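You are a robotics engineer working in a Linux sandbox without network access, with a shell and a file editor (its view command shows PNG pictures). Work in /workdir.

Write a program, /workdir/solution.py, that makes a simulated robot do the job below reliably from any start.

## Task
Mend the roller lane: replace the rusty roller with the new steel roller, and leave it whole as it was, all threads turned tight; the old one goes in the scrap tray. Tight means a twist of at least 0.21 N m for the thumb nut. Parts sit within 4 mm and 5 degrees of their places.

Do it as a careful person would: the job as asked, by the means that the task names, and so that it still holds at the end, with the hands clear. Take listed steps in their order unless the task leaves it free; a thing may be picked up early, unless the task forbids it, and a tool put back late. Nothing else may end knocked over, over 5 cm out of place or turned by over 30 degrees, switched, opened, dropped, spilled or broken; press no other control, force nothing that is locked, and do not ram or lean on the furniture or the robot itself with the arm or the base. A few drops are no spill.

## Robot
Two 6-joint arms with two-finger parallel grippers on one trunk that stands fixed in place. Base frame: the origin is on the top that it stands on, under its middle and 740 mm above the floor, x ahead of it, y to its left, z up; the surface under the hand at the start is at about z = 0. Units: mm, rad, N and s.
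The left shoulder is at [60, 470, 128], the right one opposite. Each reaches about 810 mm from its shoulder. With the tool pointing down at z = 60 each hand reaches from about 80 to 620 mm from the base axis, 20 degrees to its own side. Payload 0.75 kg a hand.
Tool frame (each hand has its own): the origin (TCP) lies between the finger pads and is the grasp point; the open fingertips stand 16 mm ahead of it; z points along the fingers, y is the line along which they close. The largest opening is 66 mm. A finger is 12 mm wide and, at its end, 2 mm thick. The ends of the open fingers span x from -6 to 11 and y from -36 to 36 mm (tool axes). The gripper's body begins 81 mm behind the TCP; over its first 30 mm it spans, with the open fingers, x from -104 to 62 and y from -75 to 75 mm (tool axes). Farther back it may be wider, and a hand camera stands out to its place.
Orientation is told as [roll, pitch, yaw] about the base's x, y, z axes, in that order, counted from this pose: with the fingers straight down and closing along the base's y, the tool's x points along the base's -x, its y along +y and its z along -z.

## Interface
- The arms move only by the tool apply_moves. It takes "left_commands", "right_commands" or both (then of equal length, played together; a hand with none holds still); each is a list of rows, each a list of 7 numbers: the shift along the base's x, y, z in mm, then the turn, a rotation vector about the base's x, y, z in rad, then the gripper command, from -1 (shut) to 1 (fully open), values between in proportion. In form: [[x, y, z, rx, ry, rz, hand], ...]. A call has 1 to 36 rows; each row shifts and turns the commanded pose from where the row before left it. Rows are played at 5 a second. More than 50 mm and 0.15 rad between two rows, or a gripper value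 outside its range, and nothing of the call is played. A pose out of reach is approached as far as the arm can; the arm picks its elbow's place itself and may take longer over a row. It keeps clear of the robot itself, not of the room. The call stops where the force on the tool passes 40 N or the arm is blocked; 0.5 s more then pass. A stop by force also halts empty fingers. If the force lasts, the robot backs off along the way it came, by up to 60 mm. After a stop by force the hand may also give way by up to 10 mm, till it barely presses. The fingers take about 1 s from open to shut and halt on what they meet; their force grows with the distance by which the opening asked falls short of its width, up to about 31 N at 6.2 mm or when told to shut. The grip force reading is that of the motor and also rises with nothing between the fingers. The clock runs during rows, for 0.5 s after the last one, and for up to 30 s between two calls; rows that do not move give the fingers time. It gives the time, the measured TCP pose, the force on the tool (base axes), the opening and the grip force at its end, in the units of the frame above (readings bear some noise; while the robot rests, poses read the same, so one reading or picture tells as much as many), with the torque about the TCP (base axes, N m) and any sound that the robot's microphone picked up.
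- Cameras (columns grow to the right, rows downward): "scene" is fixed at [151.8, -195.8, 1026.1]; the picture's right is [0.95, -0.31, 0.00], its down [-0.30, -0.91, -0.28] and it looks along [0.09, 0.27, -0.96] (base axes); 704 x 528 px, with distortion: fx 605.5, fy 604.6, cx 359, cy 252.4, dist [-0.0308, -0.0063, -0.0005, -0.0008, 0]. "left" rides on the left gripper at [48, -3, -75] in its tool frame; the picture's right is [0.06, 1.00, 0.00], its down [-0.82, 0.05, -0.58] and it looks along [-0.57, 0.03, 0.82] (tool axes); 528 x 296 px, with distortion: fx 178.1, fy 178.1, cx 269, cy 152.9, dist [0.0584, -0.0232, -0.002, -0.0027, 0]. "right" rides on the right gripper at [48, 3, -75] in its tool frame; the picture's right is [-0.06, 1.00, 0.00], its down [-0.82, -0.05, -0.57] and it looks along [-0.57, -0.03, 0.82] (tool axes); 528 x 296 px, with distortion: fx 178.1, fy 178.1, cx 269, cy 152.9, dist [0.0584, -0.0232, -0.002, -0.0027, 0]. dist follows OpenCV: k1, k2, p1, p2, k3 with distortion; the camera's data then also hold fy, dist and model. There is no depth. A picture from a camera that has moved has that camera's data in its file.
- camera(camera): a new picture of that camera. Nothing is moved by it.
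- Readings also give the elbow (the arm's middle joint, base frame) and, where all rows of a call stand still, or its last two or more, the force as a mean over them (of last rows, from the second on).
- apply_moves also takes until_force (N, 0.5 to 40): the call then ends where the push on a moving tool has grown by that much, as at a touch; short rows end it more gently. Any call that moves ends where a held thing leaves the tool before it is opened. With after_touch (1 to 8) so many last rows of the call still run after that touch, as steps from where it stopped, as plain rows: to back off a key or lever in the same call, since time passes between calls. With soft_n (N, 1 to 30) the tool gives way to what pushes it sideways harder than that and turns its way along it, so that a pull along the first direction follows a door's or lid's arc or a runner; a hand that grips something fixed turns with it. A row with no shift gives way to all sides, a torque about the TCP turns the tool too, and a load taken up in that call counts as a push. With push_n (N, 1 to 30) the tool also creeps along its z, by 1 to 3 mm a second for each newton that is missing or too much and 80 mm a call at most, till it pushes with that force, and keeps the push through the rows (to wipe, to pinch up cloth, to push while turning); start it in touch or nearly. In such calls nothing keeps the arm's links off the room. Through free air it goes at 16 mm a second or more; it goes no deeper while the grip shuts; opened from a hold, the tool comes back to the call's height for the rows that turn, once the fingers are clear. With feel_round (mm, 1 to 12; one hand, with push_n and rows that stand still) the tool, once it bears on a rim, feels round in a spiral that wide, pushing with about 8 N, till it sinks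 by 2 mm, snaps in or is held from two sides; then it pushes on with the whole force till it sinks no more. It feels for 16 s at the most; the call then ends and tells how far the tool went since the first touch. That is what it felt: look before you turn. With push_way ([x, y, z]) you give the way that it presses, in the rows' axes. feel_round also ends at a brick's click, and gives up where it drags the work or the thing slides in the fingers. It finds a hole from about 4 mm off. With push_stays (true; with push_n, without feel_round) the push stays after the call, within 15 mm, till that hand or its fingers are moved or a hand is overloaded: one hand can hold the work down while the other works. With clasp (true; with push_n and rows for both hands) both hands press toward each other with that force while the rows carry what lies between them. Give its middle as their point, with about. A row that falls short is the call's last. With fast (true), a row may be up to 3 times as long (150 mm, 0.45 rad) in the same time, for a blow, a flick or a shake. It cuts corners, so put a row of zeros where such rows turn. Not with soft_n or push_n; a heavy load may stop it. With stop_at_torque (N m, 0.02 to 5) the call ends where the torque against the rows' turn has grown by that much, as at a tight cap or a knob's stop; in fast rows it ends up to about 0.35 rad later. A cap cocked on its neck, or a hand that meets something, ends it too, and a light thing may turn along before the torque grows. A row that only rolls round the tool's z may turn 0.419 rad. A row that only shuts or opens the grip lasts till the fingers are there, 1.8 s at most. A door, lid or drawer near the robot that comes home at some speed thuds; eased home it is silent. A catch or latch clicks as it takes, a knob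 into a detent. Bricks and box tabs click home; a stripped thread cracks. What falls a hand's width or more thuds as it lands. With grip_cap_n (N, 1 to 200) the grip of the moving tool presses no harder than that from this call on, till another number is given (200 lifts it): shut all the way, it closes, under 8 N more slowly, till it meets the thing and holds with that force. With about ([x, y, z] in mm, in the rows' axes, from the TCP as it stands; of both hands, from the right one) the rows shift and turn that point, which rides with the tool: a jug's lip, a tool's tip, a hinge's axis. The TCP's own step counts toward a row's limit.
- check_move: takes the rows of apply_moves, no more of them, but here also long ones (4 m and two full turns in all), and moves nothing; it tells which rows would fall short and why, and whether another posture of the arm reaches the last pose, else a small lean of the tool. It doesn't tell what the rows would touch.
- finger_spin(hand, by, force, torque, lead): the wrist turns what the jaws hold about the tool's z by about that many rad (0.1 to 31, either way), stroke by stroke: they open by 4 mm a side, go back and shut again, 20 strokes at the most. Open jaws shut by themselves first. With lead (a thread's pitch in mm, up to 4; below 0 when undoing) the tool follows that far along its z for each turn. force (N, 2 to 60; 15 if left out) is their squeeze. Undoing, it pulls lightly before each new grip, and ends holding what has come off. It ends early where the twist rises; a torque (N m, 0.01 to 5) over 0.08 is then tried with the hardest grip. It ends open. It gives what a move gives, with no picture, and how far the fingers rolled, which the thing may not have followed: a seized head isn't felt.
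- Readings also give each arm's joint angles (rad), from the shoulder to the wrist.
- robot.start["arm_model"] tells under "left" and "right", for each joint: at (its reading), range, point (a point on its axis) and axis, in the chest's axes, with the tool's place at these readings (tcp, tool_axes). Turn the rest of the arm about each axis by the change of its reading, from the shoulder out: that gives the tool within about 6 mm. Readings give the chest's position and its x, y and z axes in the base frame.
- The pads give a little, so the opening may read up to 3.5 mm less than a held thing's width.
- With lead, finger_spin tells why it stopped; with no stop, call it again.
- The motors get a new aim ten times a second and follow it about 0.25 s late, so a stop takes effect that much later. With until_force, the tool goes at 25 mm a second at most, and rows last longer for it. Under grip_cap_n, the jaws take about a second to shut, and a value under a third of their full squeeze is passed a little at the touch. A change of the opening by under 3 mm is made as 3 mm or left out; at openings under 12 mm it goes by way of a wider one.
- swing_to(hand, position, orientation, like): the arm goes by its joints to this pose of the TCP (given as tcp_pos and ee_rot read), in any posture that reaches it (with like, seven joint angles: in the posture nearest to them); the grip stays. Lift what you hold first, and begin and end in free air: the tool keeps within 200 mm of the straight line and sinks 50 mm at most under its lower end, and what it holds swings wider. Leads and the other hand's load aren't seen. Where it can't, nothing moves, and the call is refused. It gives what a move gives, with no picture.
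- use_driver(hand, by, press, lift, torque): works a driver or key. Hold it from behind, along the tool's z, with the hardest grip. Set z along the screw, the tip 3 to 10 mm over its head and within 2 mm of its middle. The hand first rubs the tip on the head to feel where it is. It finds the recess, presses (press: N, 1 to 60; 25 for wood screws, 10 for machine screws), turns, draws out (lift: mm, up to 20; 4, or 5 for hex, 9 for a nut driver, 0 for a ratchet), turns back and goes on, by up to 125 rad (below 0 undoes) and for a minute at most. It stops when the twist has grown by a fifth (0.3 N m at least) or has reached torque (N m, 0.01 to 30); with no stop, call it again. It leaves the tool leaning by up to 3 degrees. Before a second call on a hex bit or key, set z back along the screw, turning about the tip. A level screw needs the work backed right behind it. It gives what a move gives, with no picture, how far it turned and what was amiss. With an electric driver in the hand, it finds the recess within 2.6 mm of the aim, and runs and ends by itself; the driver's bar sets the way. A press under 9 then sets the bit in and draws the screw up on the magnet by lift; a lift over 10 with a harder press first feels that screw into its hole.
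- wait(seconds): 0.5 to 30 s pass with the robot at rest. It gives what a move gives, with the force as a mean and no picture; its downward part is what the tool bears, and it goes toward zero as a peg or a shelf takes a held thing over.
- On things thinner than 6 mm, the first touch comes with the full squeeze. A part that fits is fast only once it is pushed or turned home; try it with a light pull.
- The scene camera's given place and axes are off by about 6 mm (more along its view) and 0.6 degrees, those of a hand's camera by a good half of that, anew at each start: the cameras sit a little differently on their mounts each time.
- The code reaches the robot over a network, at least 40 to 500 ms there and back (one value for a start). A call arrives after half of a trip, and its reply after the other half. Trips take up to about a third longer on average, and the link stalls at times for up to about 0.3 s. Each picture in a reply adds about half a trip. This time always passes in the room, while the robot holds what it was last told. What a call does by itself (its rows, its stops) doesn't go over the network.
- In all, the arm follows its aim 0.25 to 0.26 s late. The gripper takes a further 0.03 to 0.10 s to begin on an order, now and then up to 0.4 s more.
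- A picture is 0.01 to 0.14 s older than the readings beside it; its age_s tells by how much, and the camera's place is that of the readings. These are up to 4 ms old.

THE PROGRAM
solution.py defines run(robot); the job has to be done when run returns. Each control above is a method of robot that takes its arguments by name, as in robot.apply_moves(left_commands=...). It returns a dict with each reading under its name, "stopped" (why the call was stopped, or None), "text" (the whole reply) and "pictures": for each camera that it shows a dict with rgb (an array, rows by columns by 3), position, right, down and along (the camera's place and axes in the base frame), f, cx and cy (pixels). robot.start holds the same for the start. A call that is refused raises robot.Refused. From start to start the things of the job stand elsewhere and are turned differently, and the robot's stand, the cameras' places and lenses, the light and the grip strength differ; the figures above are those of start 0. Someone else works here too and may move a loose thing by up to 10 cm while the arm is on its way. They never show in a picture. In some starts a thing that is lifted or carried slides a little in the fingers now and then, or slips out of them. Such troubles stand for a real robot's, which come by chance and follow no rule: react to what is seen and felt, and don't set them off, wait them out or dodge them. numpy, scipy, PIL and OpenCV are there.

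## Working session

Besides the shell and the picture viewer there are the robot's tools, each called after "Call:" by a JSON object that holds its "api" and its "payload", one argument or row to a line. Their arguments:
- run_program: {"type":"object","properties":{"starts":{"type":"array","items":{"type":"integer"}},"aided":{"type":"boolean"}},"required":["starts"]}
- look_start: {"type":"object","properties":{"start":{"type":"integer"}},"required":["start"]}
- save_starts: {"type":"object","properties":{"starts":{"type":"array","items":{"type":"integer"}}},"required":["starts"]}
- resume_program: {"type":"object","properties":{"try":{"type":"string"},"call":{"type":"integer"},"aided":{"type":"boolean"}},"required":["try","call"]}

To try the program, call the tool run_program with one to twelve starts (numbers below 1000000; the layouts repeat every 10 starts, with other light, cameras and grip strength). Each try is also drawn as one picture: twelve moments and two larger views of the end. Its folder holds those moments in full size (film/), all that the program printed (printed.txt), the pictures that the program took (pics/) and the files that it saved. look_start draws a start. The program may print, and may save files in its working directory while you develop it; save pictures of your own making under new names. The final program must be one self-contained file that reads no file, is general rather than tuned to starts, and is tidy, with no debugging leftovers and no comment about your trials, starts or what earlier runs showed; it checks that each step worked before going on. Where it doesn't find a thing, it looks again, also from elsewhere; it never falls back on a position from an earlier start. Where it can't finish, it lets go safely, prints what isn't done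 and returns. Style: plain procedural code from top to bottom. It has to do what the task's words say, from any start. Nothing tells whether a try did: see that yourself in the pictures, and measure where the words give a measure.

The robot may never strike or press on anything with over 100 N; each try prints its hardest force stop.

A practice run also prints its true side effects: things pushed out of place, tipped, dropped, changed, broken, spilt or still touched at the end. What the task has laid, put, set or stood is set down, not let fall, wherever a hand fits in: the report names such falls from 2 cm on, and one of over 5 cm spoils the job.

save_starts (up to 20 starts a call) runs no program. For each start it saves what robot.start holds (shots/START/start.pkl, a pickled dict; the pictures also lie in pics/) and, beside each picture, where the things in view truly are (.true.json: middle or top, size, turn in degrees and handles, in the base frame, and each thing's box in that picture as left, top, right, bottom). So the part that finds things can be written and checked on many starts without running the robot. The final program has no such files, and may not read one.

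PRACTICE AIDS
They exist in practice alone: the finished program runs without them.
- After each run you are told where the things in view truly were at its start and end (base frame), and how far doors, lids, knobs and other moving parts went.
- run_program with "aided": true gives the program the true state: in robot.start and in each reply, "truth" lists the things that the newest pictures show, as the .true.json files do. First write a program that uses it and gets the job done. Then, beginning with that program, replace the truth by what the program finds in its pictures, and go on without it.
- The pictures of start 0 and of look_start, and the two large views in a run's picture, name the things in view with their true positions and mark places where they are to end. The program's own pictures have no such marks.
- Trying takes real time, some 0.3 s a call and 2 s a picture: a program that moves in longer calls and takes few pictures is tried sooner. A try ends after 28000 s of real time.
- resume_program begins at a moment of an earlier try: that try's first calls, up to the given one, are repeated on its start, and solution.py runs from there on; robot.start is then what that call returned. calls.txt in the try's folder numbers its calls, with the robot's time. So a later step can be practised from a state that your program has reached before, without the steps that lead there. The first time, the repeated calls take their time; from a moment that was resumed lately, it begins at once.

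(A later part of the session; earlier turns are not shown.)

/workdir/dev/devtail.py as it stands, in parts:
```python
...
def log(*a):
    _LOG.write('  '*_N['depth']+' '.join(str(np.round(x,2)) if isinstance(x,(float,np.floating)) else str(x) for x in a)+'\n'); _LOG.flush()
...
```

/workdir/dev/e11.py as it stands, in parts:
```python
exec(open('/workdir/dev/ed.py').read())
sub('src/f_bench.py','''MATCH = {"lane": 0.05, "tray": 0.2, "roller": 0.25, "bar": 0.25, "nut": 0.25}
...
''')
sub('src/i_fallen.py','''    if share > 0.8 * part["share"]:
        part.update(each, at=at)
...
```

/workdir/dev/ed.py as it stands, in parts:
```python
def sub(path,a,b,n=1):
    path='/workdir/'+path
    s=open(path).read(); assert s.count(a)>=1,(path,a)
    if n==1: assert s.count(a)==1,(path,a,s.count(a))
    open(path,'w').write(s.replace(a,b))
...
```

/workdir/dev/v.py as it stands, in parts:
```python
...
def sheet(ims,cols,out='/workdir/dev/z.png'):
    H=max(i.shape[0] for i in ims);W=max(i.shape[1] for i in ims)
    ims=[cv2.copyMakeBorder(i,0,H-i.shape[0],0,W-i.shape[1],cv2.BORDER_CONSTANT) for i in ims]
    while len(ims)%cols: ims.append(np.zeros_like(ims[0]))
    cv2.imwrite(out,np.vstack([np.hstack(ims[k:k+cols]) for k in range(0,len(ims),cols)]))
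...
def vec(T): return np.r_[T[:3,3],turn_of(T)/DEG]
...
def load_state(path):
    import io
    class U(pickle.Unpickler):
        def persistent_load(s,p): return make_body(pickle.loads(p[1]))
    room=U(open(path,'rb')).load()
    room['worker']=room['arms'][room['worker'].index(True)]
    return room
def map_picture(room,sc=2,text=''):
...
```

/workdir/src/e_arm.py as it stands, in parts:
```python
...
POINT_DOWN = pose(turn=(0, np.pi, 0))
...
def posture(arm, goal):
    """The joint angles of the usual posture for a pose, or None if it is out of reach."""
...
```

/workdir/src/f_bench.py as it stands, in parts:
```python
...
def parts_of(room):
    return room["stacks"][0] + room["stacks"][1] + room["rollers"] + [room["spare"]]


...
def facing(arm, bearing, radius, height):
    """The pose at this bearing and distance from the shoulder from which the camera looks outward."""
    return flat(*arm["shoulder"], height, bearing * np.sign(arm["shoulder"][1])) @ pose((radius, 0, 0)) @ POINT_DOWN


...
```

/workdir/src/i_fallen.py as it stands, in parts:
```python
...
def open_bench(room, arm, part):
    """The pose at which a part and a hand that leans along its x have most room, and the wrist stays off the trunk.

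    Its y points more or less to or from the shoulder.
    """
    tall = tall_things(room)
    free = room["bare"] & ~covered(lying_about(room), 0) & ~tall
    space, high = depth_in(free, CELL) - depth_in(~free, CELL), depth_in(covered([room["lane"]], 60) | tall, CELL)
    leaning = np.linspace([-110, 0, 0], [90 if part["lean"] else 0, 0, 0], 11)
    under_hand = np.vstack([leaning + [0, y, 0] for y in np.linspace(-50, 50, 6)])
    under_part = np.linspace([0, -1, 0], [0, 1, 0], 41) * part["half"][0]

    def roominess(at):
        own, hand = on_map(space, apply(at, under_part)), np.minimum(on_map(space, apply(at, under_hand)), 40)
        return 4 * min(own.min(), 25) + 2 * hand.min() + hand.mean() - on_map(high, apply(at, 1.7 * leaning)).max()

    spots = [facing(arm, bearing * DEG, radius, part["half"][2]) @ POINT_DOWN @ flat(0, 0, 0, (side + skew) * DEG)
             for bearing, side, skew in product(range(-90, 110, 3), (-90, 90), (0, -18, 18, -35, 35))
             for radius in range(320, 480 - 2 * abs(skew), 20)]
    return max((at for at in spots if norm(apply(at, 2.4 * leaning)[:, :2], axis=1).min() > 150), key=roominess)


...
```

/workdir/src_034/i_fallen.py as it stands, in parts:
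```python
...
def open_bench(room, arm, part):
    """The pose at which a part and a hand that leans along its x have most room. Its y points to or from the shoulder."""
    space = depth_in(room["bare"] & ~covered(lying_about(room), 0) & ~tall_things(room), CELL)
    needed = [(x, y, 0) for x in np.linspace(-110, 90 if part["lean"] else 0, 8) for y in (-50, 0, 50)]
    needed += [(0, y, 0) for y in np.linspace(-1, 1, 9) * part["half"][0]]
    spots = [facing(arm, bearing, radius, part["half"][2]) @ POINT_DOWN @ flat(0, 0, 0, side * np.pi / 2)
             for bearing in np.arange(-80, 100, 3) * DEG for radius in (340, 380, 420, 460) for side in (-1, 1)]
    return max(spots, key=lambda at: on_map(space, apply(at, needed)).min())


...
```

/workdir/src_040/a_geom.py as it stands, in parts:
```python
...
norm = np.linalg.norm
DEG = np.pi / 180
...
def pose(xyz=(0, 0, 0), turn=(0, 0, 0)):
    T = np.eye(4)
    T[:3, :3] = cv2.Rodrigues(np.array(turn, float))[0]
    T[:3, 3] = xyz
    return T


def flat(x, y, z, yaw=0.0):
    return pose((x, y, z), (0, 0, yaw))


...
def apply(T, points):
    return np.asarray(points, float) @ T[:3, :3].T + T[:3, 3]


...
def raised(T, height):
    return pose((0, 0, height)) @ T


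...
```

```bash
cd /workdir; sed -n 400,540p runs/043_start162/log.txt | cut -c1-260; sed -n 700,720p runs/043_start162/calls.txt | cut -c1-300
```

```text
CHECKPOINT 615 before 9 far guide rail t 852.5 cpu 34
refit far guide rail [c615]
  take left far guide rail [c615]
    pick_up left far guide rail [c615]
      approach left far guide rail [c615]
        v102 locate far guide rail ok 0.99/117 at [382.2 545.5 158.  -60.2] corr [-0.  -0.1 -0.8 -0.   0.2 -0. ] thing [-0.   0.7  0.   0.1]
        v103 locate far guide rail ok 0.99/156 at [379.7 546.   60.2 -60.4] corr [-0.1  0.2 -0.  -0.1 -0.   0. ] thing [ 0.4 -0.8  0.  -0. ]
        settle 1 [ 1.   0.5  0.4  0.   0.1 -0.4]
        v104 locate far guide rail ok 0.98/185 at [382.3 545.9  22.3 -60.3] corr [ 0.  -0.1 -0.5 -0.   0.   0. ] thing [ 0.1  0.1  0.  -0. ]
        settle 0 [-0.5  0.8  0.8  0.1  0.1  0.1]
      grip 0 F=[2.3, 0.7, 4.3] T=[-0.08, 0.19, 0.15] o=17.7 g=32.7
      lift left far guide rail [c624]
        STOPPED stopped in row 11 (left hand): the held thing left the tool; the commanded pose is now the measured one
      TROUBLE lift the far guide rail slipped out of the fingers
    TROUBLE pick_up the far guide rail slipped out of the fingers
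  TROUBLE take the far guide rail slipped out of the fingers
TROUBLE refit the far guide rail slipped out of the fingers
grip 12.0 F=[-0.3, 0.7, -0.3] T=[-0.04, -0.06, -0.06] o=11.9 g=0.0
CHECKPOINT 628 put_right far guide rail t 870.9 cpu 34
put_right far guide rail [c628]
  find_fallen far guide rail [c628]
    find_again left lane [c629]
      inspect left lane [c629]
        v105 search lane [335.  219.2   0.  -93. ] 0.5 was [335.  219.2   0.  -95. ] 0.6s
        v105 locate lane ok 0.80/577 at [311.2 223.2 200.3  -5.2] corr [ 0.2 -0.1  0.2  0.3 -0.1  0. ] thing [-0.1  0.1  0.  -0.1]
       -> True
    views_round [380.1 549.9  88.8 -60.7] [c632]
      v106 locate lane ok 0.77/85 at [357.8 536.1 202.1  29.5] corr [-0.2  0.5  0.2 -0.1  0.2  0. ] thing [ 0.  -0.1  0.  -0. ]
      v107 locate lane FAILED 0.00/0 at [351.5 465.6 200.1  71. ] corr [ 0.  0.  0. -0.  0.  0.] thing [0. 0. 0. 0.]
      v108 locate lane ok 0.76/64 at [314.1 610.9 199.7 -42.6] corr [ 0.2 -0.   0.1 -0.1 -0.1  0.1] thing [-0. -0.  0.  0.]
      v109 locate lane ok 0.59/142 at [254.5 518.4 202.   13.5] corr [-0.3 -0.3 -0.6  0.1  0.1 -0.2] thing [0. 0. 0. 0.]
    match 5 [355. 537.   4.   0.  -0. -59.] 0.81
    views_round [355.2 536.9   4.3 -59.2] [c642]
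      v111 locate lane ok 0.77/120 at [331.7 526.9 201.4  30.6] corr [-0.1  0.3  0.3 -0.   0.  -0. ] thing [ 0. -0.  0.  0.]
      v112 locate lane ok 0.83/24 at [324.4 452.8 200.4  70.3] corr [-0.1 -0.4  0.  -0.1  0.1 -0. ] thing [0.  0.1 0.  0. ]
      v113 locate lane ok 0.80/104 at [292.9 597.5 199.  -44.4] corr [ 0.4  0.4  0.3 -0.1 -0.3  0.1] thing [-0. -0.  0.  0.]
      v114 locate lane ok 0.60/155 at [254.5 515.3 203.4  12.5] corr [-0.2  0.  -0.6  0.2  0.2  0. ] thing [ 0. -0.  0. -0.]
    match 9 [355. 536.   4.   0.   0. -59.] 0.88
    v114 recognise True lie 1 [349. 534.   8.   0.  -0. -59.] TRUE None
      shares {0: 0.77, 1: 0.93}
  pick_up_fallen left far guide rail [12.4  0.   0.   0. ] [c650]
    v115 recognise True lie 1 [349. 534.  10.   0.  -0. -59.] TRUE None
      shares {0: 0.0, 1: 0.79}
    v116 recognise True lie 1 [349. 534.   9.   0.  -0. -59.] TRUE None
      shares {0: 0.0, 1: 0.61}
    settle 1 [ 0.5  0.7 -0.2 -0.  -0.1 -0.1]
    lower 27.4(-0.6,-0.4):3 24.9(-1.0,-0.5):4 22.5(-0.7,-0.3):3 20.1(-1.1,-0.8):4 17.7(-0.6,-0.3):4 15.0(-0.9,-0.6):4 12.6(-1.0,-0.4):4 10.3(-1.2,-0.4):4 7.9(-0.7,-0.3):3 4.2(-0.4,-0.4):4 2.7(-0.5,-0.6):3 0.5(-0.2,-0.3):4
    grip 0 F=[-1.8, -0.1, 3.0] T=[0.02, -0.23, 0.02] o=25.2 g=33.3
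    lift left far guide rail 150.0 [c670]
      v117 hold ok 0.77/94 [0.3 0.2 0.2 0.  0.5 0.6]
  CHECKPOINT 674 turn_over t 945.0 cpu 40
  turn_over left [c674]
    open_bench left far guide rail [c674]
     -> [158.9 165.7   9.  -17. ]
    set_down left [158.9 165.7   9.   73. ] [c674]
      v118 hold ok 1.00/119 [1.  0.3 0.3 0.  0.7 0.5]
      lower 34.4(-0.3,3.3):2 31.1(-0.5,3.3):2 27.8(-0.2,2.5):2 25.3(-0.4,3.0):3 21.8(-0.2,2.2):2 19.6(-0.4,2.8):3 16.2(-0.3,2.8):2 13.7(-0.4,2.6):3 12.1(-0.3,1.6):7 12.0(-0.3,1.5):18
      v119 locate far guide rail ok 1.00/127 at [161.9 186.2  50.3  73.9] corr [ 0.   0.   0.1  0.1 -0.1 -0. ] thing [-0.  -1.   0.   0.1]
    pick_up_fallen left far guide rail [0. 0. 0. 0.] [c691]
      v120 recognise True lie 1 [158. 166.  10.   0.  -0.  73.] TRUE None
        shares {0: 0.0, 1: 0.86}
      v121 recognise True lie 1 [158. 166.   9.  -0.   0.  73.] TRUE None
        shares {0: 0.0, 1: 0.91}
      settle 1 [-0.1  0.4 -0.7 -0.1 -0.  -0.1]
      lower 28.0(0.2,0.4):4 24.9(0.3,-0.1):4 22.6(0.0,0.5):3 20.5(0.3,0.4):4 17.9(0.5,0.3):4 15.4(0.2,0.6):3 11.7(0.1,0.8):3 10.5(0.0,0.9):4 7.8(0.2,0.4):3 5.0(0.0,0.7):3 2.4(0.6,1.1):2 0.3(0.7,0.8):4
      grip 0 F=[1.0, -3.0, 3.8] T=[0.32, 0.05, -0.02] o=25.8 g=33.3
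      lift left far guide rail 150.0 [c712]
        v122 hold ok 1.00/125 [ 2.   0.1 -1.2  0.4  0.2  0.3]
    SHORT left hand out of reach, approached as far as the arm can: row 6 (row 6: joint 6 at its end (1 is at the shoulder); short by 7.0 mm and 0.07 rad)
  TROUBLE turn_over the left arm cannot get there
TROUBLE put_right the left arm cannot get there
CHECKPOINT 717 put_right far guide rail t 995.7 cpu 42
put_right far guide rail [c717]
  CHECKPOINT 717 turn_over t 995.7 cpu 42
  turn_over left [c717]
    open_bench left far guide rail [c717]
     -> [158.9 165.7   9.  -17. ]
    set_down left [158.9 165.7   9.   73. ] [c717]
      v123 hold ok 1.00/128 [ 1.9  0.1 -1.1  0.4  0.2  0.3]
      lower 41.9(2.4,0.7):3 39.0(2.2,1.0):2 35.8(2.7,-0.2):3 33.4(2.5,-0.0):2 29.5(2.3,0.6):3 27.1(2.3,0.6):3 24.9(2.3,0.5):2 21.8(2.0,1.4):2 18.4(2.2,0.8):2 14.5(1.7,2.2):3 12.5(2.3,0.7):4 12.2(2.3,0.6):13
      v124 locate far guide rail ok 0.99/133 at [163.5 172.3  52.5  73.1] corr [ 0.  -0.  -0.1 -0.   0.   0. ] thing [ 0.  0.  0. -0.]
    pick_up_fallen left far guide rail [0. 0. 0. 0.] [c736]
      v125 recognise True lie 1 [162. 166.  10.   0.  -0.  73.] TRUE None
        shares {0: 0.0, 1: 0.83}
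      v126 recognise True lie 1 [162. 165.   9.  -0.  -0.  73.] TRUE None
        shares {0: 0.0, 1: 0.92}
      settle 1 [-0.6 -0.3 -0.2  0.1 -0.4 -0.1]
      lower 27.3(0.2,0.9):3 24.8(0.2,1.0):4 22.5(0.2,1.1):4 19.8(1.0,1.0):3 17.4(1.2,0.8):4 14.7(0.3,1.1):4 12.1(0.3,0.6):4 9.5(0.2,1.1):3 7.3(0.1,1.2):3 5.0(0.3,1.1):3 1.8(0.3,0.7):3 -0.2(0.0,1.6):3
      grip 0 F=[-0.4, 4.9, 2.4] T=[-0.45, 0.02, -0.08] o=25.8 g=33.7
      lift left far guide rail 150.0 [c757]
        v127 hold ok 1.00/126 [ 1.4  0.1 -1.2  0.   0.4  0.1]
    SHORT left hand out of reach, approached as far as the arm can: row 6 (row 6: joint 6 at its end (1 is at the shoulder); short by 6.0 mm and 0.052 rad)
  TROUBLE turn_over the left arm cannot get there
TROUBLE put_right the left arm cannot get there
CHECKPOINT 762 put_right far guide rail t 1042.8 cpu 43
put_right far guide rail [c762]
  CHECKPOINT 762 turn_over t 1042.8 cpu 43
  turn_over left [c762]
    open_bench left far guide rail [c762]
     -> [158.9 165.7   9.  -17. ]
    set_down left [158.9 165.7   9.   73. ] [c762]
      v128 hold ok 0.99/128 [ 1.   0.1 -1.2  0.   0.4  0.1]
      lower 44.5(-0.9,1.1):2 41.2(-0.7,1.1):2 38.2(-0.7,0.5):2 35.9(-0.2,-0.2):3 32.9(-0.5,0.2):2 29.6(-0.6,0.2):2 26.5(-0.9,0.4):2 23.2(-0.4,0.1):2 21.3(-0.2,-0.6):3 17.9(-0.7,0.1):3 15.2(-0.9,0.0):2 12.1(-0.8,0.1):6 12.0(-0.7,-0.0):12
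      v129 locate far guide rail ok 1.00/135 at [159.6 171.5  53.8  73.4] corr [-0.1 -0.1 -0.2 -0.   0.  -0. ] thing [0.5 0.6 0.  0.1]
    pick_up_fallen left far guide rail [0. 0. 0. 0.] [c782]
      v130 recognise True lie 1 [158. 166.   9.   0.  -0.  73.] TRUE None
        shares {0: 0.0, 1: 0.85}
      v131 recognise True lie 1 [158. 166.   9.  -0.  -0.  73.] TRUE None
        shares {0: 0.0, 1: 0.92}
      settle 1 [ 0.3  0.5  0.3 -0.1 -0.   0.2]
      lower 26.0(-1.1,0.4):2 24.4(-1.2,-0.1):4 21.8(-1.3,0.3):3 19.2(-1.1,-0.1):3 16.7(-1.2,-0.4):3 13.9(-1.4,0.1):4 11.3(-1.2,-0.5):4 9.4(-1.5,-0.3):4 6.9(-1.3,0.0):4 3.7(-1.4,0.2):3 1.3(-1.6,0.5):4 -0.8(-1.5,0.1):3
      grip 0 F=[0.0, 1.8, 1.1] T=[-0.38, 0.05, -0.06] o=25.5 g=33.2
      lift left far guide rail 150.0 [c803]
        v132 hold ok 0.99/125 [-0.8  0.1 -0.7  0.2  0.3 -0.3]
    SHORT left hand out of reach, approached as far as the arm can: row 6 (row 6: joint 6 at its end (1 is at the shoulder); short by 7.0 mm and 0.07 rad)
  TROUBLE turn_over the left arm cannot get there
TROUBLE put_right the left arm cannot get there
CHECKPOINT 808 put_right far guide rail t 1091.0 cpu 44
put_right far guide rail [c808]
  CHECKPOINT 808 turn_over t 1091.0 cpu 44
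  turn_over left [c808]
    open_bench left far guide rail [c808]
     -> [158.9 165.7   9.  -17. ]
    set_down left [158.9 165.7   9.   73. ] [c808]
      v133 hold ok 1.00/130 [-1.   0.1 -0.7  0.2  0.3 -0.3]
      lower 44.1(-1.1,0.9):2 40.8(-0.8,0.4):3 38.3(-0.9,0.7):2 34.9(-0.8,0.1):3 32.2(-0.9,0.8):2 29.2(-0.8,0.5):4 25.9(-1.1,0.8):2 23.4(-1.5,1.1):2 19.6(-1.3,0.4):3 17.1(-1.2,-0.1):2 14.4(-1.4,-0.1):3 11.9(-1.6,0.0):9 11.8(-1.6,0.0):13
      v134 locate far guide rail ok 0.99/135 at [155.7 169.6  53.2  72.5] corr [-0.  -0.1 -0.  -0.   0.   0. ] thing [ 0.1  0.7  0.  -0. ]
    pick_up_fallen left far guide rail [0. 0. 0. 0.] [c828]
      v135 recognise True lie 1 [156. 168.   9.   0.   0.  73.] TRUE None
        shares {0: 0.0, 1: 0.82}
      v136 recognise True lie 1 [156. 168.   9.   1.   0.  73.] TRUE None
        shares {0: 0.0, 1: 0.43}
      settle 1 [ 0.1  0.8 -0.1  0.2  0.1 -0.2]
      lower 28.6(1.0,0.1):4 25.8(1.2,-0.3):3 22.9(1.1,0.3):3 20.6(1.4,-0.3):4 18.1(1.6,0.0):4 15.7(1.5,-0.1):3 13.8(1.7,-0.4):7 13.8(1.8,-0.4):15
    TROUBLE pick_up_fallen the far guide rail leaves the fingers no room
  TROUBLE turn_over the far guide rail leaves the fingers no room
TROUBLE put_right the far guide rail leaves the fingers no room
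CHECKPOINT 845 put_right far guide rail t 1128.0 cpu 45
put_right far guide rail [c845]
  find_fallen far guide rail [c845]
    find_again left lane [c846]
700 976.7 s apply_moves
701 977.5 s apply_moves
702 978.3 s apply_moves
703 979.1 s apply_moves
704 979.9 s apply_moves
705 980.7 s apply_moves
706 981.5 s apply_moves
707 982.3 s apply_moves
708 983.1 s apply_moves
709 983.9 s apply_moves
710 984.7 s apply_moves
711 985.5 s apply_moves
712 986.8 s apply_moves
713 988.0 s apply_moves
714 992.2 s apply_moves
715 992.3 s camera
716 994.2 s apply_moves
717 995.7 s apply_moves
718 997.4 s apply_moves
719 997.5 s camera
720 1000.0 s apply_moves
```

```bash
cd /workdir; cat > dev/t1.py <<'E'
exec(open('/workdir/dev/v.py').read())
ims=[]
r=load_state('runs/043_start150/state_421.pkl'); ims.append(map_picture(r,2.5,'150'))
print([ (p['name'],None if p['spot'] is None else vec(p['spot'])) for p in parts_of(r)])
r=load_state('runs/043_start162/state_674.pkl'); ims.append(map_picture(r,2.5,'162'))
print(r['arms'][0]['range'])
sheet(ims,1)
E
python3 dev/t1.py
```

```text
[('far thumb nut', None), ('far guide rail', None), ('far keeper bar', None), ('near thumb nut', None), ('near guide rail', None), ('near keeper bar', None), ('steel roller', None), ('steel roller', None), ('steel roller', None), ('rusty roller', array([ 160., -140.,   16.,    0.,    0.,   50.])), ('steel roller', None), ('steel roller', None), ('new roller', None)]
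[[-3.05  3.05]
 [-1.82  1.22]
 [ 0.03  3.11]
 [-3.05  3.05]
 [-1.83  2.2 ]
 [-3.05  3.05]]
```

View /workdir/dev/z.png

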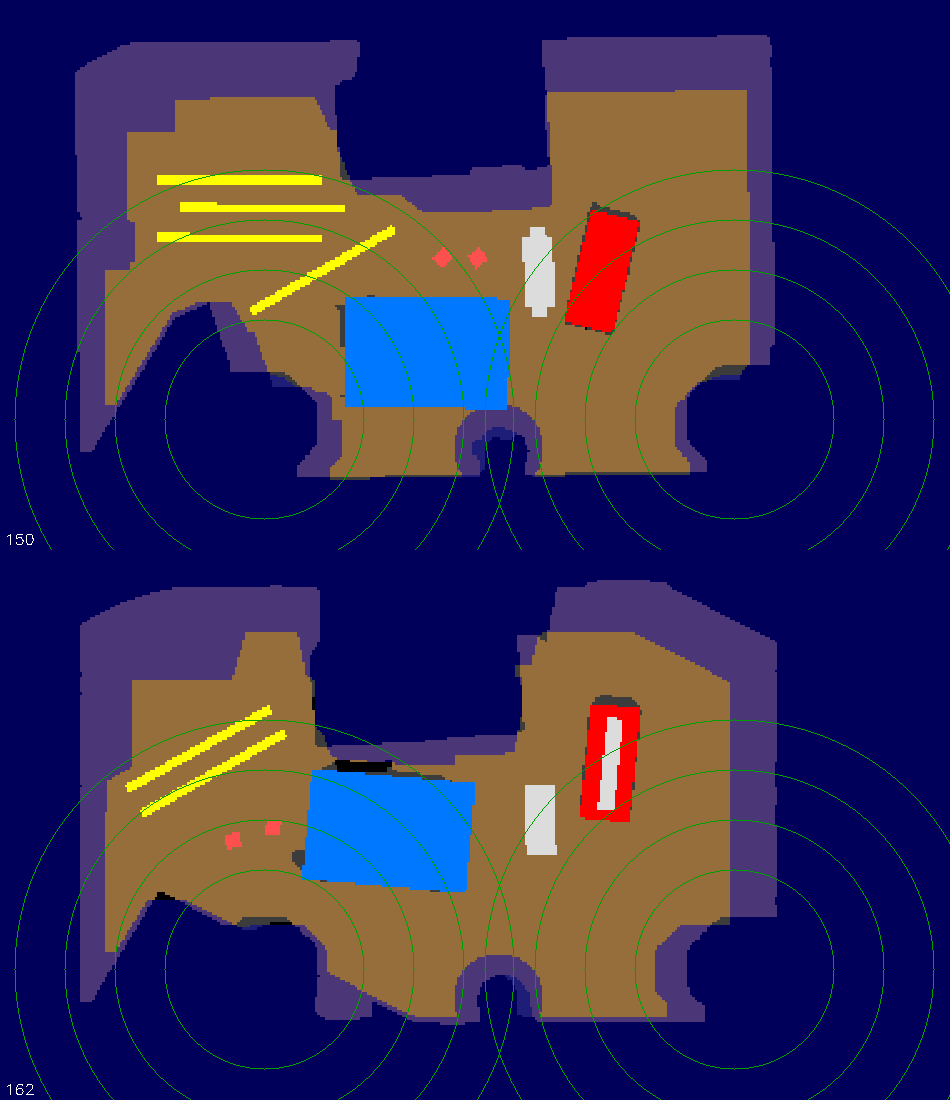

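```bash
cd /workdir; cp -r src src_043; cat src/b_model.py | sed -n 60,120p; cat src/a_geom.py | sed -n 1,73p; cat dev/ed.py
```

```text
def tray_solids():
    sides = [box((0, y, 0), (230, 3, 35), RED) for y in (-48.5, 48.5)]
    ends = [box((x, 0, 0), (3, 100, 35), RED) for x in (-113.5, 113.5)]
    return sides + ends + [box((0, 0, -16), (230, 100, 3), RED)]


def roller_solids(stuff):
    return [rod(0, (0, 0, 0), 32, 143.5, stuff), rod(0, (0, 0, 0), 8, 184, STEEL)]


def bar_solids(height, stuff):
    holes = [rod(2, (x, 0, 0), size, height + 0.1, HOLE) for x, size in ((-PIN_X, 7), (0, 9.6), (PIN_X, 7))]
    return [box((0, 0, 0), (330, 18, height), stuff)] + holes


def nut_solids():
    return [rod(2, (0, 0, 3), 30, 10, RED), rod(2, (0, 0, 0.05), 15.5, 16.1, YELLOW), rod(2, (0, 0, 0.05), 9.2, 16.2, HOLE)]


def shape(solids, turn=(0, 0, 0), **facts):
    """One of the ways in which a thing can lie. hold is the grasp point, and width what the fingers span there.

    A toppled part is gripped with the tool leaning by lean, and turned by tip to bring it onto its next face.
    """
    body = make_body(placed(solids, pose(turn=turn)))
    return {"body": body, "half": np.abs(body["points"]).max(0), **facts}


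def make_thing(name, shapes, **facts):
    """at is the thing's pose in the room, and place its pose in the lane's frame while it sits there.

    lie tells which of its shapes it has now. It has fallen if no hand has laid it there; if lost, it was last seen there.
    To count as seen, it needs this match in a search of a picture, and this share of its edges met in a fit.
    """
    shapes = [dict(each, lie=lie) for lie, each in enumerate(shapes)]
    return {"name": name, "shapes": shapes, **shapes[0], "at": None, "place": None, "home": None, "spot": None,
            "lost": False, "fallen": False, "match": 0.2, "share": 0.45, **facts}


def make_roller(name, stuff, home=None):
    shapes = [shape(roller_solids(stuff), kind="roller", width=32, hold=flat(2, 0, 8))]
    match, share = (0.45, 0.25) if stuff == STEEL else (0.12, 0.4)
    return make_thing(name, shapes, stuff=stuff, gap=12, home=home, place=home, match=match, share=share)


def make_bar(name, height, stuff, home):
    solids = bar_solids(height, stuff)
    shapes = [shape(solids, kind="bar", width=18, hold=flat(3.8, 0, 9.5 if height > 20 else 12.5)),
              shape(solids, (np.pi / 2, 0, 0), kind="bar", width=height, hold=flat(3.8, 0, 9.5),
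                    lean=0.0, tip=min(np.arctan2(height, 18) + 7 * DEG, 54 * DEG))]
    return make_thing(name, shapes, stuff=stuff, gap=16, home=home, place=home)


def make_nut(name, home):
    """On its rim, a nut is handled like a short bar."""
    turning = {"width": 30, "lean": 37 * DEG, "tip": 90 * DEG}
    shapes = [shape(nut_solids(), kind="nut", width=30, hold=flat(0, 0, 11.5)),
              shape(nut_solids(), (0, np.pi / 2, 0), kind="bar", hold=flat(3.8, 0, 10), **turning),
              shape(nut_solids(), (0, np.pi, 0), kind="nut", hold=flat(3.8, 0, 10.5), **turning)]
    return make_thing(name, shapes, stuff=RED, gap=12, home=home, place=home)
"""Mends the roller lane: takes off both thumb nuts, guide rails and keeper bars, puts the rusty roller in the
scrap tray and the new one in its slots, refits the bars and turns the nuts tight.

Things are found by fitting simple models of them to the pictures. The same fits correct the arms' readings.
"""
from itertools import product

import cv2
import numpy as np
from scipy.ndimage import map_coordinates
from scipy.spatial.transform import Rotation

inv = np.linalg.inv
norm = np.linalg.norm
DEG = np.pi / 180


class Trouble(Exception):
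    """A step did not work."""


# ---------------------------------------------------------------- poses (4 x 4, mm)

def pose(xyz=(0, 0, 0), turn=(0, 0, 0)):
    T = np.eye(4)
    T[:3, :3] = cv2.Rodrigues(np.array(turn, float))[0]
    T[:3, 3] = xyz
    return T


def flat(x, y, z, yaw=0.0):
    return pose((x, y, z), (0, 0, yaw))


def turn_of(T):
    return Rotation.from_matrix(T[:3, :3]).as_rotvec()


def yaw_of(T):
    return np.arctan2(T[1, 0], T[0, 0])


def apply(T, points):
    return np.asarray(points, float) @ T[:3, :3].T + T[:3, 3]


def gap(T, base):
    """The shift and the turn (about the base's axes) that lead from base to T."""
    return np.r_[T[:3, 3] - base[:3, 3], turn_of(T @ inv(base))]


def nudged(T, step):
    """T shifted and turned about its own origin by a gap."""
    out = pose(turn=step[3:]) @ T
    out[:3, 3] = T[:3, 3] + step[:3]
    return out


def raised(T, height):
    return pose((0, 0, height)) @ T


def levelled(T):
    return flat(*T[:3, 3], yaw_of(T))


def wrap(angle, period=2 * np.pi):
    return (angle + period / 2) % period - period / 2


def ramp(x, low, high):
    return np.clip((x - low) / (high - low), 0, 1)

def sub(path,a,b,n=1):
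    path='/workdir/'+path
    s=open(path).read(); assert s.count(a)>=1,(path,a)
    if n==1: assert s.count(a)==1,(path,a,s.count(a))
    open(path,'w').write(s.replace(a,b))
def redef(path,name,text):
    import re
    path='/workdir/'+path; s=open(path).read(); a=s.index('def '+name+'(')
    m=re.search(r'\n\n\n(?=\S)',s[a:]); b=a+m.start()+1 if m else len(s)
    open(path,'w').write(s[:a]+text.lstrip('\n')+s[b:] if text else s[:a]+s[b+2:])
```

```bash
cd /workdir; cat > dev/e1.py <<'E'
exec(open('/workdir/dev/ed.py').read())
sub('src/i_fallen.py','''    spots = [facing(arm, bearing * DEG, radius, part["half"][2])''','''    def workable(at):
        leans = np.array([part["lean"], part["lean"] - part["tip"] - 0.1])
        tools = [raised(at @ pose(turn=(0, lean, 0)) @ POINT_DOWN, height) for lean in leans for height in (10, 110)]
        return norm(apply(at, 2.4 * leaning)[:, :2], axis=1).min() > 150 and all(posture(arm, T) is not None for T in tools)

    spots = [facing(arm, bearing * DEG, radius, part["half"][2])''')
sub('src/i_fallen.py','''    return max((at for at in spots if norm(apply(at, 2.4 * leaning)[:, :2], axis=1).min() > 150), key=roominess)
''','''    return next(at for at in sorted(spots, key=roominess, reverse=True) if workable(at))
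''')
sub('src/i_fallen.py','''have most room, and the wrist stays off the trunk.

    Its y points more or less to or from the shoulder.''','''have most room.

    Its y points more or less to or from the shoulder, so that the wrist can make the lean, and it stays off the trunk.''')
E
python3 dev/e1.py
cat > dev/t2.py <<'E'
exec(open('/workdir/dev/v.py').read())
import re
old={}
src=''.join(open(f).read() for f in sorted(glob.glob('/workdir/src_043/[a-y]*.py'))); exec(src,old)
for f in sorted(glob.glob('runs/0[34]*/log.txt')):
    d=os.path.dirname(f)
    for m in re.finditer(r'CHECKPOINT (\d+) turn_over',open(f).read()):
        try: r=load_state(f'{d}/state_{m.group(1)}.pkl')
        except Exception as e: print(d,e); continue
        arm=[a for a in r['arms'] if a['held']][0]; part=arm['held']
        t=time.process_time(); a=open_bench(r,arm,part); t=time.process_time()-t; b=old['open_bench'](r,arm,part)
        def q4(at):
            qs=[posture(arm,raised(at@pose(turn=(0,l,0))@POINT_DOWN,h)) for l in (part['lean'],part['lean']-part['tip']) for h in (10,110)]
            return [None if q is None else (round(q[2],2),round(q[3],2),round(q[4],2)) for q in qs]
        print(d,m.group(1),part['name'],part['lie'],np.round(vec(a)[[0,1,5]]),np.round(vec(b)[[0,1,5]]),f'{t:.1f}s', '' if np.allclose(a,b) else ('CHANGED',np.array(q4(b),dtype=object).tolist()))
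E
python3 dev/t2.py 2>&1 | sed 's/np.float64//g' | cut -c1-230
```

```text
runs/030_start33 884 near guide rail 1 [ 398.  435. -114.] [ 398.  435. -114.] 0.5s 
runs/030_start33 1084 far thumb nut 2 [ 510.  374. -102.] [ 510.  374. -102.] 0.5s 
runs/030_start33 1199 far thumb nut 1 [ 510.  374. -102.] [ 510.  374. -102.] 0.5s 
runs/030_start33 1503 far thumb nut 2 [466. 361. -87.] [466. 361. -87.] 0.5s 
runs/030_start33 1617 far thumb nut 1 [466. 361. -87.] [466. 361. -87.] 0.4s 
runs/030_start33 1812 far thumb nut 1 [466. 361. -87.] [466. 361. -87.] 0.5s 
runs/030_start33 2007 far thumb nut 2 [466. 361. -87.] [466. 361. -87.] 0.5s 
runs/030_start33 2121 far thumb nut 1 [466. 361. -87.] [466. 361. -87.] 0.5s 
runs/030_start33 2228 far thumb nut 2 [466. 361. -87.] [466. 361. -87.] 0.5s 
runs/030_start33 2340 far thumb nut 1 [466. 361. -87.] [466. 361. -87.] 0.5s 
runs/034_start125 362 near thumb nut 2 [499. 493. -87.] [499. 493. -87.] 0.5s 
runs/034_start128 833 far thumb nut 1 [500. 470. -90.] [500. 470. -90.] 0.5s 
runs/034_start129 527 near thumb nut 2 [131. 137. 157.] [131. 137. 157.] 0.5s 
runs/037_start129 530 near thumb nut 2 [131. 137. 157.] [131. 137. 157.] 0.5s 
runs/037_start129 612 near thumb nut 2 [131. 137. 157.] [131. 137. 157.] 0.5s 
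runs/037_start129 697 near thumb nut 2 [131. 137. 157.] [131. 137. 157.] 0.5s 
runs/037_start129 780 near thumb nut 2 [131. 137. 157.] [131. 137. 157.] 0.5s 
runs/037_start129 863 near thumb nut 2 [131. 137. 157.] [131. 137. 157.] 0.5s 
runs/037_start129 946 near thumb nut 2 [131. 137. 157.] [131. 137. 157.] 0.5s 
runs/037_start129 1032 near thumb nut 2 [131. 137. 157.] [131. 137. 157.] 0.5s 
runs/039_start129 529 near thumb nut 2 [131. 137. 157.] [131. 137. 157.] 0.5s 
runs/039_start129 642 near thumb nut 2 [131. 137. 157.] [131. 137. 157.] 0.5s 
runs/039_start129 762 near thumb nut 1 [131. 137. 157.] [131. 137. 157.] 0.5s 
runs/040_start130 715 far guide rail 1 [ 363.  316. -135.] [ 363.  316. -135.] 0.5s 
runs/040_start130 1171 near thumb nut 2 [416. 288. -99.] [416. 288. -99.] 0.5s 
runs/040_start130 1286 near thumb nut 1 [416. 288. -99.] [416. 288. -99.] 0.5s 
runs/040_start131 1062 near thumb nut 1 [517. 518. -84.] [517. 518. -84.] 0.5s 
runs/040_start133 670 far guide rail 1 [ 392.  399. -137.] [ 392.  399. -137.] 0.5s 
runs/040_start133 781 far guide rail 1 [ 392.  399. -137.] [ 392.  399. -137.] 0.5s 
runs/040_start136 378 near guide rail 1 [ 451.  553. -113.] [ 451.  553. -113.] 0.5s 
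runs/040_start137 456 near guide rail 1 [452. 670.  99.] [452. 670.  99.] 0.5s 
runs/040_start137 566 near guide rail 1 [452. 670.  99.] [452. 670.  99.] 0.5s 
runs/040_start137 683 near guide rail 1 [452. 670.  99.] [452. 670.  99.] 0.5s 
runs/040_start137 1125 far guide rail 1 [ 383.  365. -143.] [ 383.  365. -143.] 0.5s 
runs/041_start140 408 near guide rail 1 [ 451.  553. -113.] [ 451.  553. -113.] 0.4s 
runs/041_start140 521 near guide rail 1 [ 451.  553. -113.] [ 451.  553. -113.] 0.5s 
runs/041_start140 965 far guide rail 1 [ 381.  306. -152.] [ 381.  306. -152.] 0.4s 
runs/041_start142 389 near guide rail 1 [352. 600. -48.] [352. 600. -48.] 0.5s 
runs/041_start142 932 far guide rail 1 [359. 585. 129.] [359. 585. 129.] 0.5s 
runs/041_start142 1044 far guide rail 1 [359. 585. 129.] [359. 585. 129.] 0.5s 
runs/043_start162 674 far guide rail 1 [159. 166. -17.] [159. 166. -17.] 0.5s 
runs/043_start162 717 far guide rail 1 [159. 166. -17.] [159. 166. -17.] 0.5s 
runs/043_start162 762 far guide rail 1 [159. 166. -17.] [159. 166. -17.] 0.5s 
runs/043_start162 808 far guide rail 1 [159. 166. -17.] [159. 166. -17.] 0.4s 
runs/043_start162 943 far guide rail 1 [159. 166. -17.] [159. 166. -17.] 0.4s 
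```

```bash
cd /workdir; cat > dev/t3.py <<'E'
exec(open('/workdir/dev/v.py').read())
import re
seen=set()
for f in sorted(glob.glob('runs/0[34]*/log.txt')):
    d=os.path.dirname(f)
    for m in re.finditer(r'CHECKPOINT (\d+) turn_over',open(f).read()):
        r=load_state(f'{d}/state_{m.group(1)}.pkl')
        arm=[a for a in r['arms'] if a['held']][0]; part=arm['held']
        spot=open_bench(r,arm,part)
        key=(d,part['kind'],tuple(np.round(vec(spot))))
        if key in seen: continue
        seen.add(key)
        print(d,m.group(1),part['name'],part['lie'],np.round(vec(spot)[[0,1,5]]))
        base=[np.pi/2,-np.pi/2] if part['half'][0]>50 else [0,np.pi]
        for y in base:
            out=[]
            for lean,h in ((part['lean'],15),(part['lean'],150),(part['lean']-part['tip'],100),(part['lean']-part['tip'],10)):
                T=raised(spot@pose(turn=(0,lean,0))@flat(0,0,0,y)@POINT_DOWN,h); q=posture(arm,T)
                out.append(None if q is None else np.round(q[2:],2).tolist())
            print('    ',round(y,2),out)
E
python3 dev/t3.py 2>&1 | sed 's/np.float64//g' | cut -c1-230
```

```text
runs/030_start33 884 near guide rail 1 [ 398.  435. -114.]
     1.57 [[2.06, -0.02, 0.89, -0.3], [1.82, -0.02, 1.33, -0.3], [1.71, 0.65, 1.71, -0.81], [1.77, 0.64, 1.52, -0.95]]
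     -1.57 [[2.06, -0.02, 0.89, 2.84], [1.82, -0.02, 1.33, 2.84], [1.71, 0.65, 1.71, 2.33], [1.77, 0.64, 1.52, 2.19]]
runs/030_start33 1084 far thumb nut 2 [ 510.  374. -102.]
     0 [[1.49, -0.68, 1.27, -1.03], [1.29, -0.65, 1.56, -1.25], [1.36, 0.83, 1.58, -2.04], [1.42, 0.83, 1.45, -2.2]]
     3.14 [[1.49, -0.68, 1.27, 2.11], [1.29, -0.65, 1.56, 1.9], [1.36, 0.83, 1.58, 1.1], [1.42, 0.83, 1.45, 0.94]]
runs/030_start33 1199 far thumb nut 1 [ 510.  374. -102.]
     0 [[1.48, -0.68, 1.28, -1.03], [1.28, -0.65, 1.58, -1.25], [1.35, 0.82, 1.59, -2.03], [1.42, 0.83, 1.45, -2.19]]
     3.14 [[1.48, -0.68, 1.28, 2.11], [1.28, -0.65, 1.58, 1.89], [1.35, 0.83, 1.59, 1.11], [1.42, 0.83, 1.45, 0.95]]
runs/030_start33 1503 far thumb nut 2 [466. 361. -87.]
     0 [[1.52, -0.57, 1.41, -0.8], [1.32, -0.57, 1.72, -0.99], [1.8, 0.95, 1.29, -2.05], [1.85, 1.02, 1.16, -2.26]]
     3.14 [[1.52, -0.57, 1.4, 2.34], [1.32, -0.57, 1.72, 2.15], [1.8, 0.95, 1.29, 1.09], [1.85, 1.02, 1.16, 0.88]]
runs/030_start33 1617 far thumb nut 1 [466. 361. -87.]
     0 [[1.51, -0.57, 1.42, -0.81], [1.3, -0.57, 1.74, -1.0], [1.79, 0.94, 1.3, -2.03], [1.85, 1.01, 1.17, -2.25]]
     3.14 [[1.51, -0.57, 1.42, 2.33], [1.3, -0.57, 1.74, 2.14], [1.79, 0.94, 1.3, 1.11], [1.85, 1.01, 1.17, 0.89]]
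runs/034_start125 362 near thumb nut 2 [499. 493. -87.]
     0 [[1.55, -0.72, 1.29, -1.03], [1.36, -0.69, 1.58, -1.25], [1.46, 0.78, 1.57, -2.12], [1.52, 0.8, 1.43, -2.29]]
     3.14 [[1.56, -0.72, 1.29, 2.11], [1.36, -0.69, 1.58, 1.89], [1.46, 0.78, 1.58, 1.02], [1.52, 0.8, 1.44, 0.85]]
runs/034_start128 833 far thumb nut 1 [500. 470. -90.]
     0 [[1.56, -0.67, 1.28, -1.02], [1.36, -0.64, 1.58, -1.24], [1.49, 0.84, 1.54, -2.11], [1.55, 0.86, 1.4, -2.28]]
     3.14 [[1.56, -0.67, 1.28, 2.12], [1.36, -0.64, 1.58, 1.9], [1.49, 0.84, 1.54, 1.03], [1.55, 0.86, 1.4, 0.86]]
runs/034_start129 527 near thumb nut 2 [131. 137. 157.]
     0 [[2.33, -1.0, 0.72, -1.03], [2.13, -0.72, 1.06, -1.5], [1.61, 0.52, 1.81, -2.51], [1.67, 0.5, 1.61, -2.63]]
     3.14 [[2.33, -1.0, 0.72, 2.1], [2.13, -0.72, 1.06, 1.64], [1.61, 0.52, 1.81, 0.63], [1.67, 0.5, 1.61, 0.52]]
runs/037_start129 530 near thumb nut 2 [131. 137. 157.]
     0 [[2.33, -1.0, 0.72, -1.04], [2.13, -0.72, 1.06, -1.5], [1.61, 0.52, 1.81, -2.51], [1.66, 0.5, 1.61, -2.63]]
     3.14 [[2.33, -1.0, 0.72, 2.1], [2.13, -0.72, 1.06, 1.64], [1.61, 0.52, 1.81, 0.63], [1.66, 0.5, 1.62, 0.52]]
runs/039_start129 529 near thumb nut 2 [131. 137. 157.]
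     0 [[2.33, -1.0, 0.72, -1.04], [2.13, -0.72, 1.06, -1.5], [1.61, 0.52, 1.81, -2.51], [1.66, 0.5, 1.61, -2.63]]
     3.14 [[2.33, -1.0, 0.72, 2.1], [2.13, -0.72, 1.06, 1.64], [1.61, 0.52, 1.81, 0.63], [1.66, 0.5, 1.61, 0.52]]
runs/039_start129 762 near thumb nut 1 [131. 137. 157.]
     0 [[2.32, -0.98, 0.74, -1.07], [2.11, -0.71, 1.08, -1.52], [1.6, 0.52, 1.82, -2.5], [1.66, 0.5, 1.63, -2.61]]
     3.14 [[2.32, -0.98, 0.74, 2.07], [2.11, -0.71, 1.08, 1.62], [1.6, 0.52, 1.83, 0.64], [1.66, 0.5, 1.63, 0.53]]
runs/040_start130 715 far guide rail 1 [ 363.  316. -135.]
     1.57 [[2.1, 0.0, 0.88, -0.33], [1.85, 0.0, 1.33, -0.33], [1.76, 0.69, 1.69, -0.86], [1.82, 0.68, 1.5, -1.01]]
     -1.57 [[2.1, 0.0, 0.88, 2.81], [1.85, 0.0, 1.33, 2.81], [1.76, 0.69, 1.69, 2.28], [1.82, 0.68, 1.5, 2.13]]
runs/040_start130 1171 near thumb nut 2 [416. 288. -99.]
     0 [[1.65, -0.54, 1.37, -0.8], [1.46, -0.53, 1.69, -0.99], [1.93, 0.99, 1.27, -2.14], [1.98, 1.07, 1.14, -2.38]]
     3.14 [[1.65, -0.54, 1.37, 2.34], [1.46, -0.53, 1.69, 2.15], [1.93, 0.99, 1.27, 1.0], [1.98, 1.07, 1.14, 0.76]]
runs/040_start130 1286 near thumb nut 1 [416. 288. -99.]
     0 [[1.64, -0.54, 1.39, -0.81], [1.44, -0.54, 1.71, -1.0], [1.91, 0.98, 1.28, -2.12], [1.98, 1.05, 1.14, -2.35]]
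     3.14 [[1.64, -0.54, 1.39, 2.33], [1.44, -0.53, 1.71, 2.14], [1.92, 0.98, 1.28, 1.02], [1.98, 1.06, 1.14, 0.79]]
runs/040_start131 1062 near thumb nut 1 [517. 518. -84.]
     0 [[1.5, -0.62, 1.3, -1.09], [1.29, -0.59, 1.59, -1.3], [1.38, 0.88, 1.59, -2.1], [1.45, 0.89, 1.45, -2.26]]
     3.14 [[1.5, -0.62, 1.3, 2.06], [1.29, -0.59, 1.59, 1.84], [1.38, 0.88, 1.59, 1.04], [1.45, 0.89, 1.45, 0.88]]
runs/040_start133 670 far guide rail 1 [ 392.  399. -137.]
     1.57 [[2.11, -0.02, 0.87, -0.56], [1.86, -0.02, 1.32, -0.56], [1.63, 0.53, 1.83, -0.93], [1.68, 0.51, 1.64, -1.05]]
     -1.57 [[2.11, -0.02, 0.87, 2.58], [1.86, -0.02, 1.32, 2.58], [1.63, 0.53, 1.83, 2.21], [1.68, 0.51, 1.64, 2.09]]
runs/040_start136 378 near guide rail 1 [ 451.  553. -113.]
     1.57 [[1.82, -0.03, 0.96, -0.61], [1.58, -0.03, 1.37, -0.61], [1.23, 0.57, 1.96, -0.85], [1.29, 0.53, 1.78, -0.96]]
     -1.57 [[1.82, -0.03, 0.96, 2.53], [1.58, -0.03, 1.36, 2.53], [1.23, 0.57, 1.95, 2.3], [1.29, 0.54, 1.78, 2.18]]
runs/040_start137 456 near guide rail 1 [452. 670.  99.]
     1.57 [[1.68, 0.08, 1.02, 2.81], [1.43, 0.08, 1.42, 2.81], [1.79, -0.92, 1.25, -2.63], [1.85, -1.0, 1.13, -2.4]]
     -1.57 [[1.68, 0.08, 1.02, -0.33], [1.43, 0.08, 1.42, -0.33], [1.79, -0.92, 1.26, 0.51], [1.85, -1.0, 1.13, 0.74]]
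runs/040_start137 1125 far guide rail 1 [ 383.  365. -143.]
     1.57 [[2.14, 0.08, 0.85, -0.62], [1.89, 0.08, 1.31, -0.61], [1.65, 0.61, 1.84, -0.98], [1.7, 0.59, 1.64, -1.1]]
     -1.57 [[2.14, 0.08, 0.85, 2.53], [1.89, 0.08, 1.31, 2.53], [1.65, 0.61, 1.84, 2.16], [1.7, 0.59, 1.64, 2.05]]
runs/041_start140 408 near guide rail 1 [ 451.  553. -113.]
     1.57 [[1.92, 0.01, 0.94, -0.62], [1.68, 0.01, 1.36, -0.62], [1.38, 0.6, 1.91, -0.9], [1.44, 0.57, 1.74, -1.02]]
     -1.57 [[1.92, 0.01, 0.94, 2.53], [1.68, 0.01, 1.35, 2.53], [1.38, 0.6, 1.91, 2.24], [1.44, 0.57, 1.74, 2.12]]
runs/041_start140 965 far guide rail 1 [ 381.  306. -152.]
     1.57 [[2.06, 0.0, 0.89, -0.59], [1.81, 0.0, 1.33, -0.59], [1.57, 0.58, 1.85, -0.95], [1.62, 0.56, 1.66, -1.07]]
     -1.57 [[2.06, 0.0, 0.89, 2.55], [1.81, 0.01, 1.33, 2.55], [1.57, 0.58, 1.84, 2.19], [1.62, 0.56, 1.66, 2.07]]
runs/041_start142 389 near guide rail 1 [352. 600. -48.]
     1.57 [[2.18, 0.04, 0.84, 0.28], [1.93, 0.04, 1.3, 0.28], [2.2, 0.99, 1.29, -0.72], [2.26, 1.09, 1.12, -1.0]]
     -1.57 [[2.18, 0.04, 0.83, -2.86], [1.93, 0.04, 1.3, -2.86], [2.2, 1.0, 1.29, 2.42], [2.26, 1.09, 1.12, 2.14]]
runs/041_start142 932 far guide rail 1 [359. 585. 129.]
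     1.57 [[2.18, 0.04, 0.84, -2.86], [1.93, 0.04, 1.3, -2.86], [1.86, -0.63, 1.65, -2.28], [1.91, -0.63, 1.46, -2.13]]
     -1.57 [[2.18, 0.04, 0.84, 0.28], [1.93, 0.04, 1.31, 0.28], [1.86, -0.63, 1.65, 0.86], [1.91, -0.63, 1.46, 1.01]]
runs/043_start162 674 far guide rail 1 [159. 166. -17.]
     1.57 [[2.21, 0.05, 0.83, 2.5], [1.95, 0.05, 1.3, 2.5], [2.41, -1.07, 1.09, -2.55], [2.47, -1.27, 0.96, -2.14]]
     -1.57 [[2.21, 0.05, 0.83, -0.64], [1.95, 0.05, 1.3, -0.64], [2.4, -1.07, 1.09, 0.6], [2.47, -1.27, 0.96, 1.0]]
```

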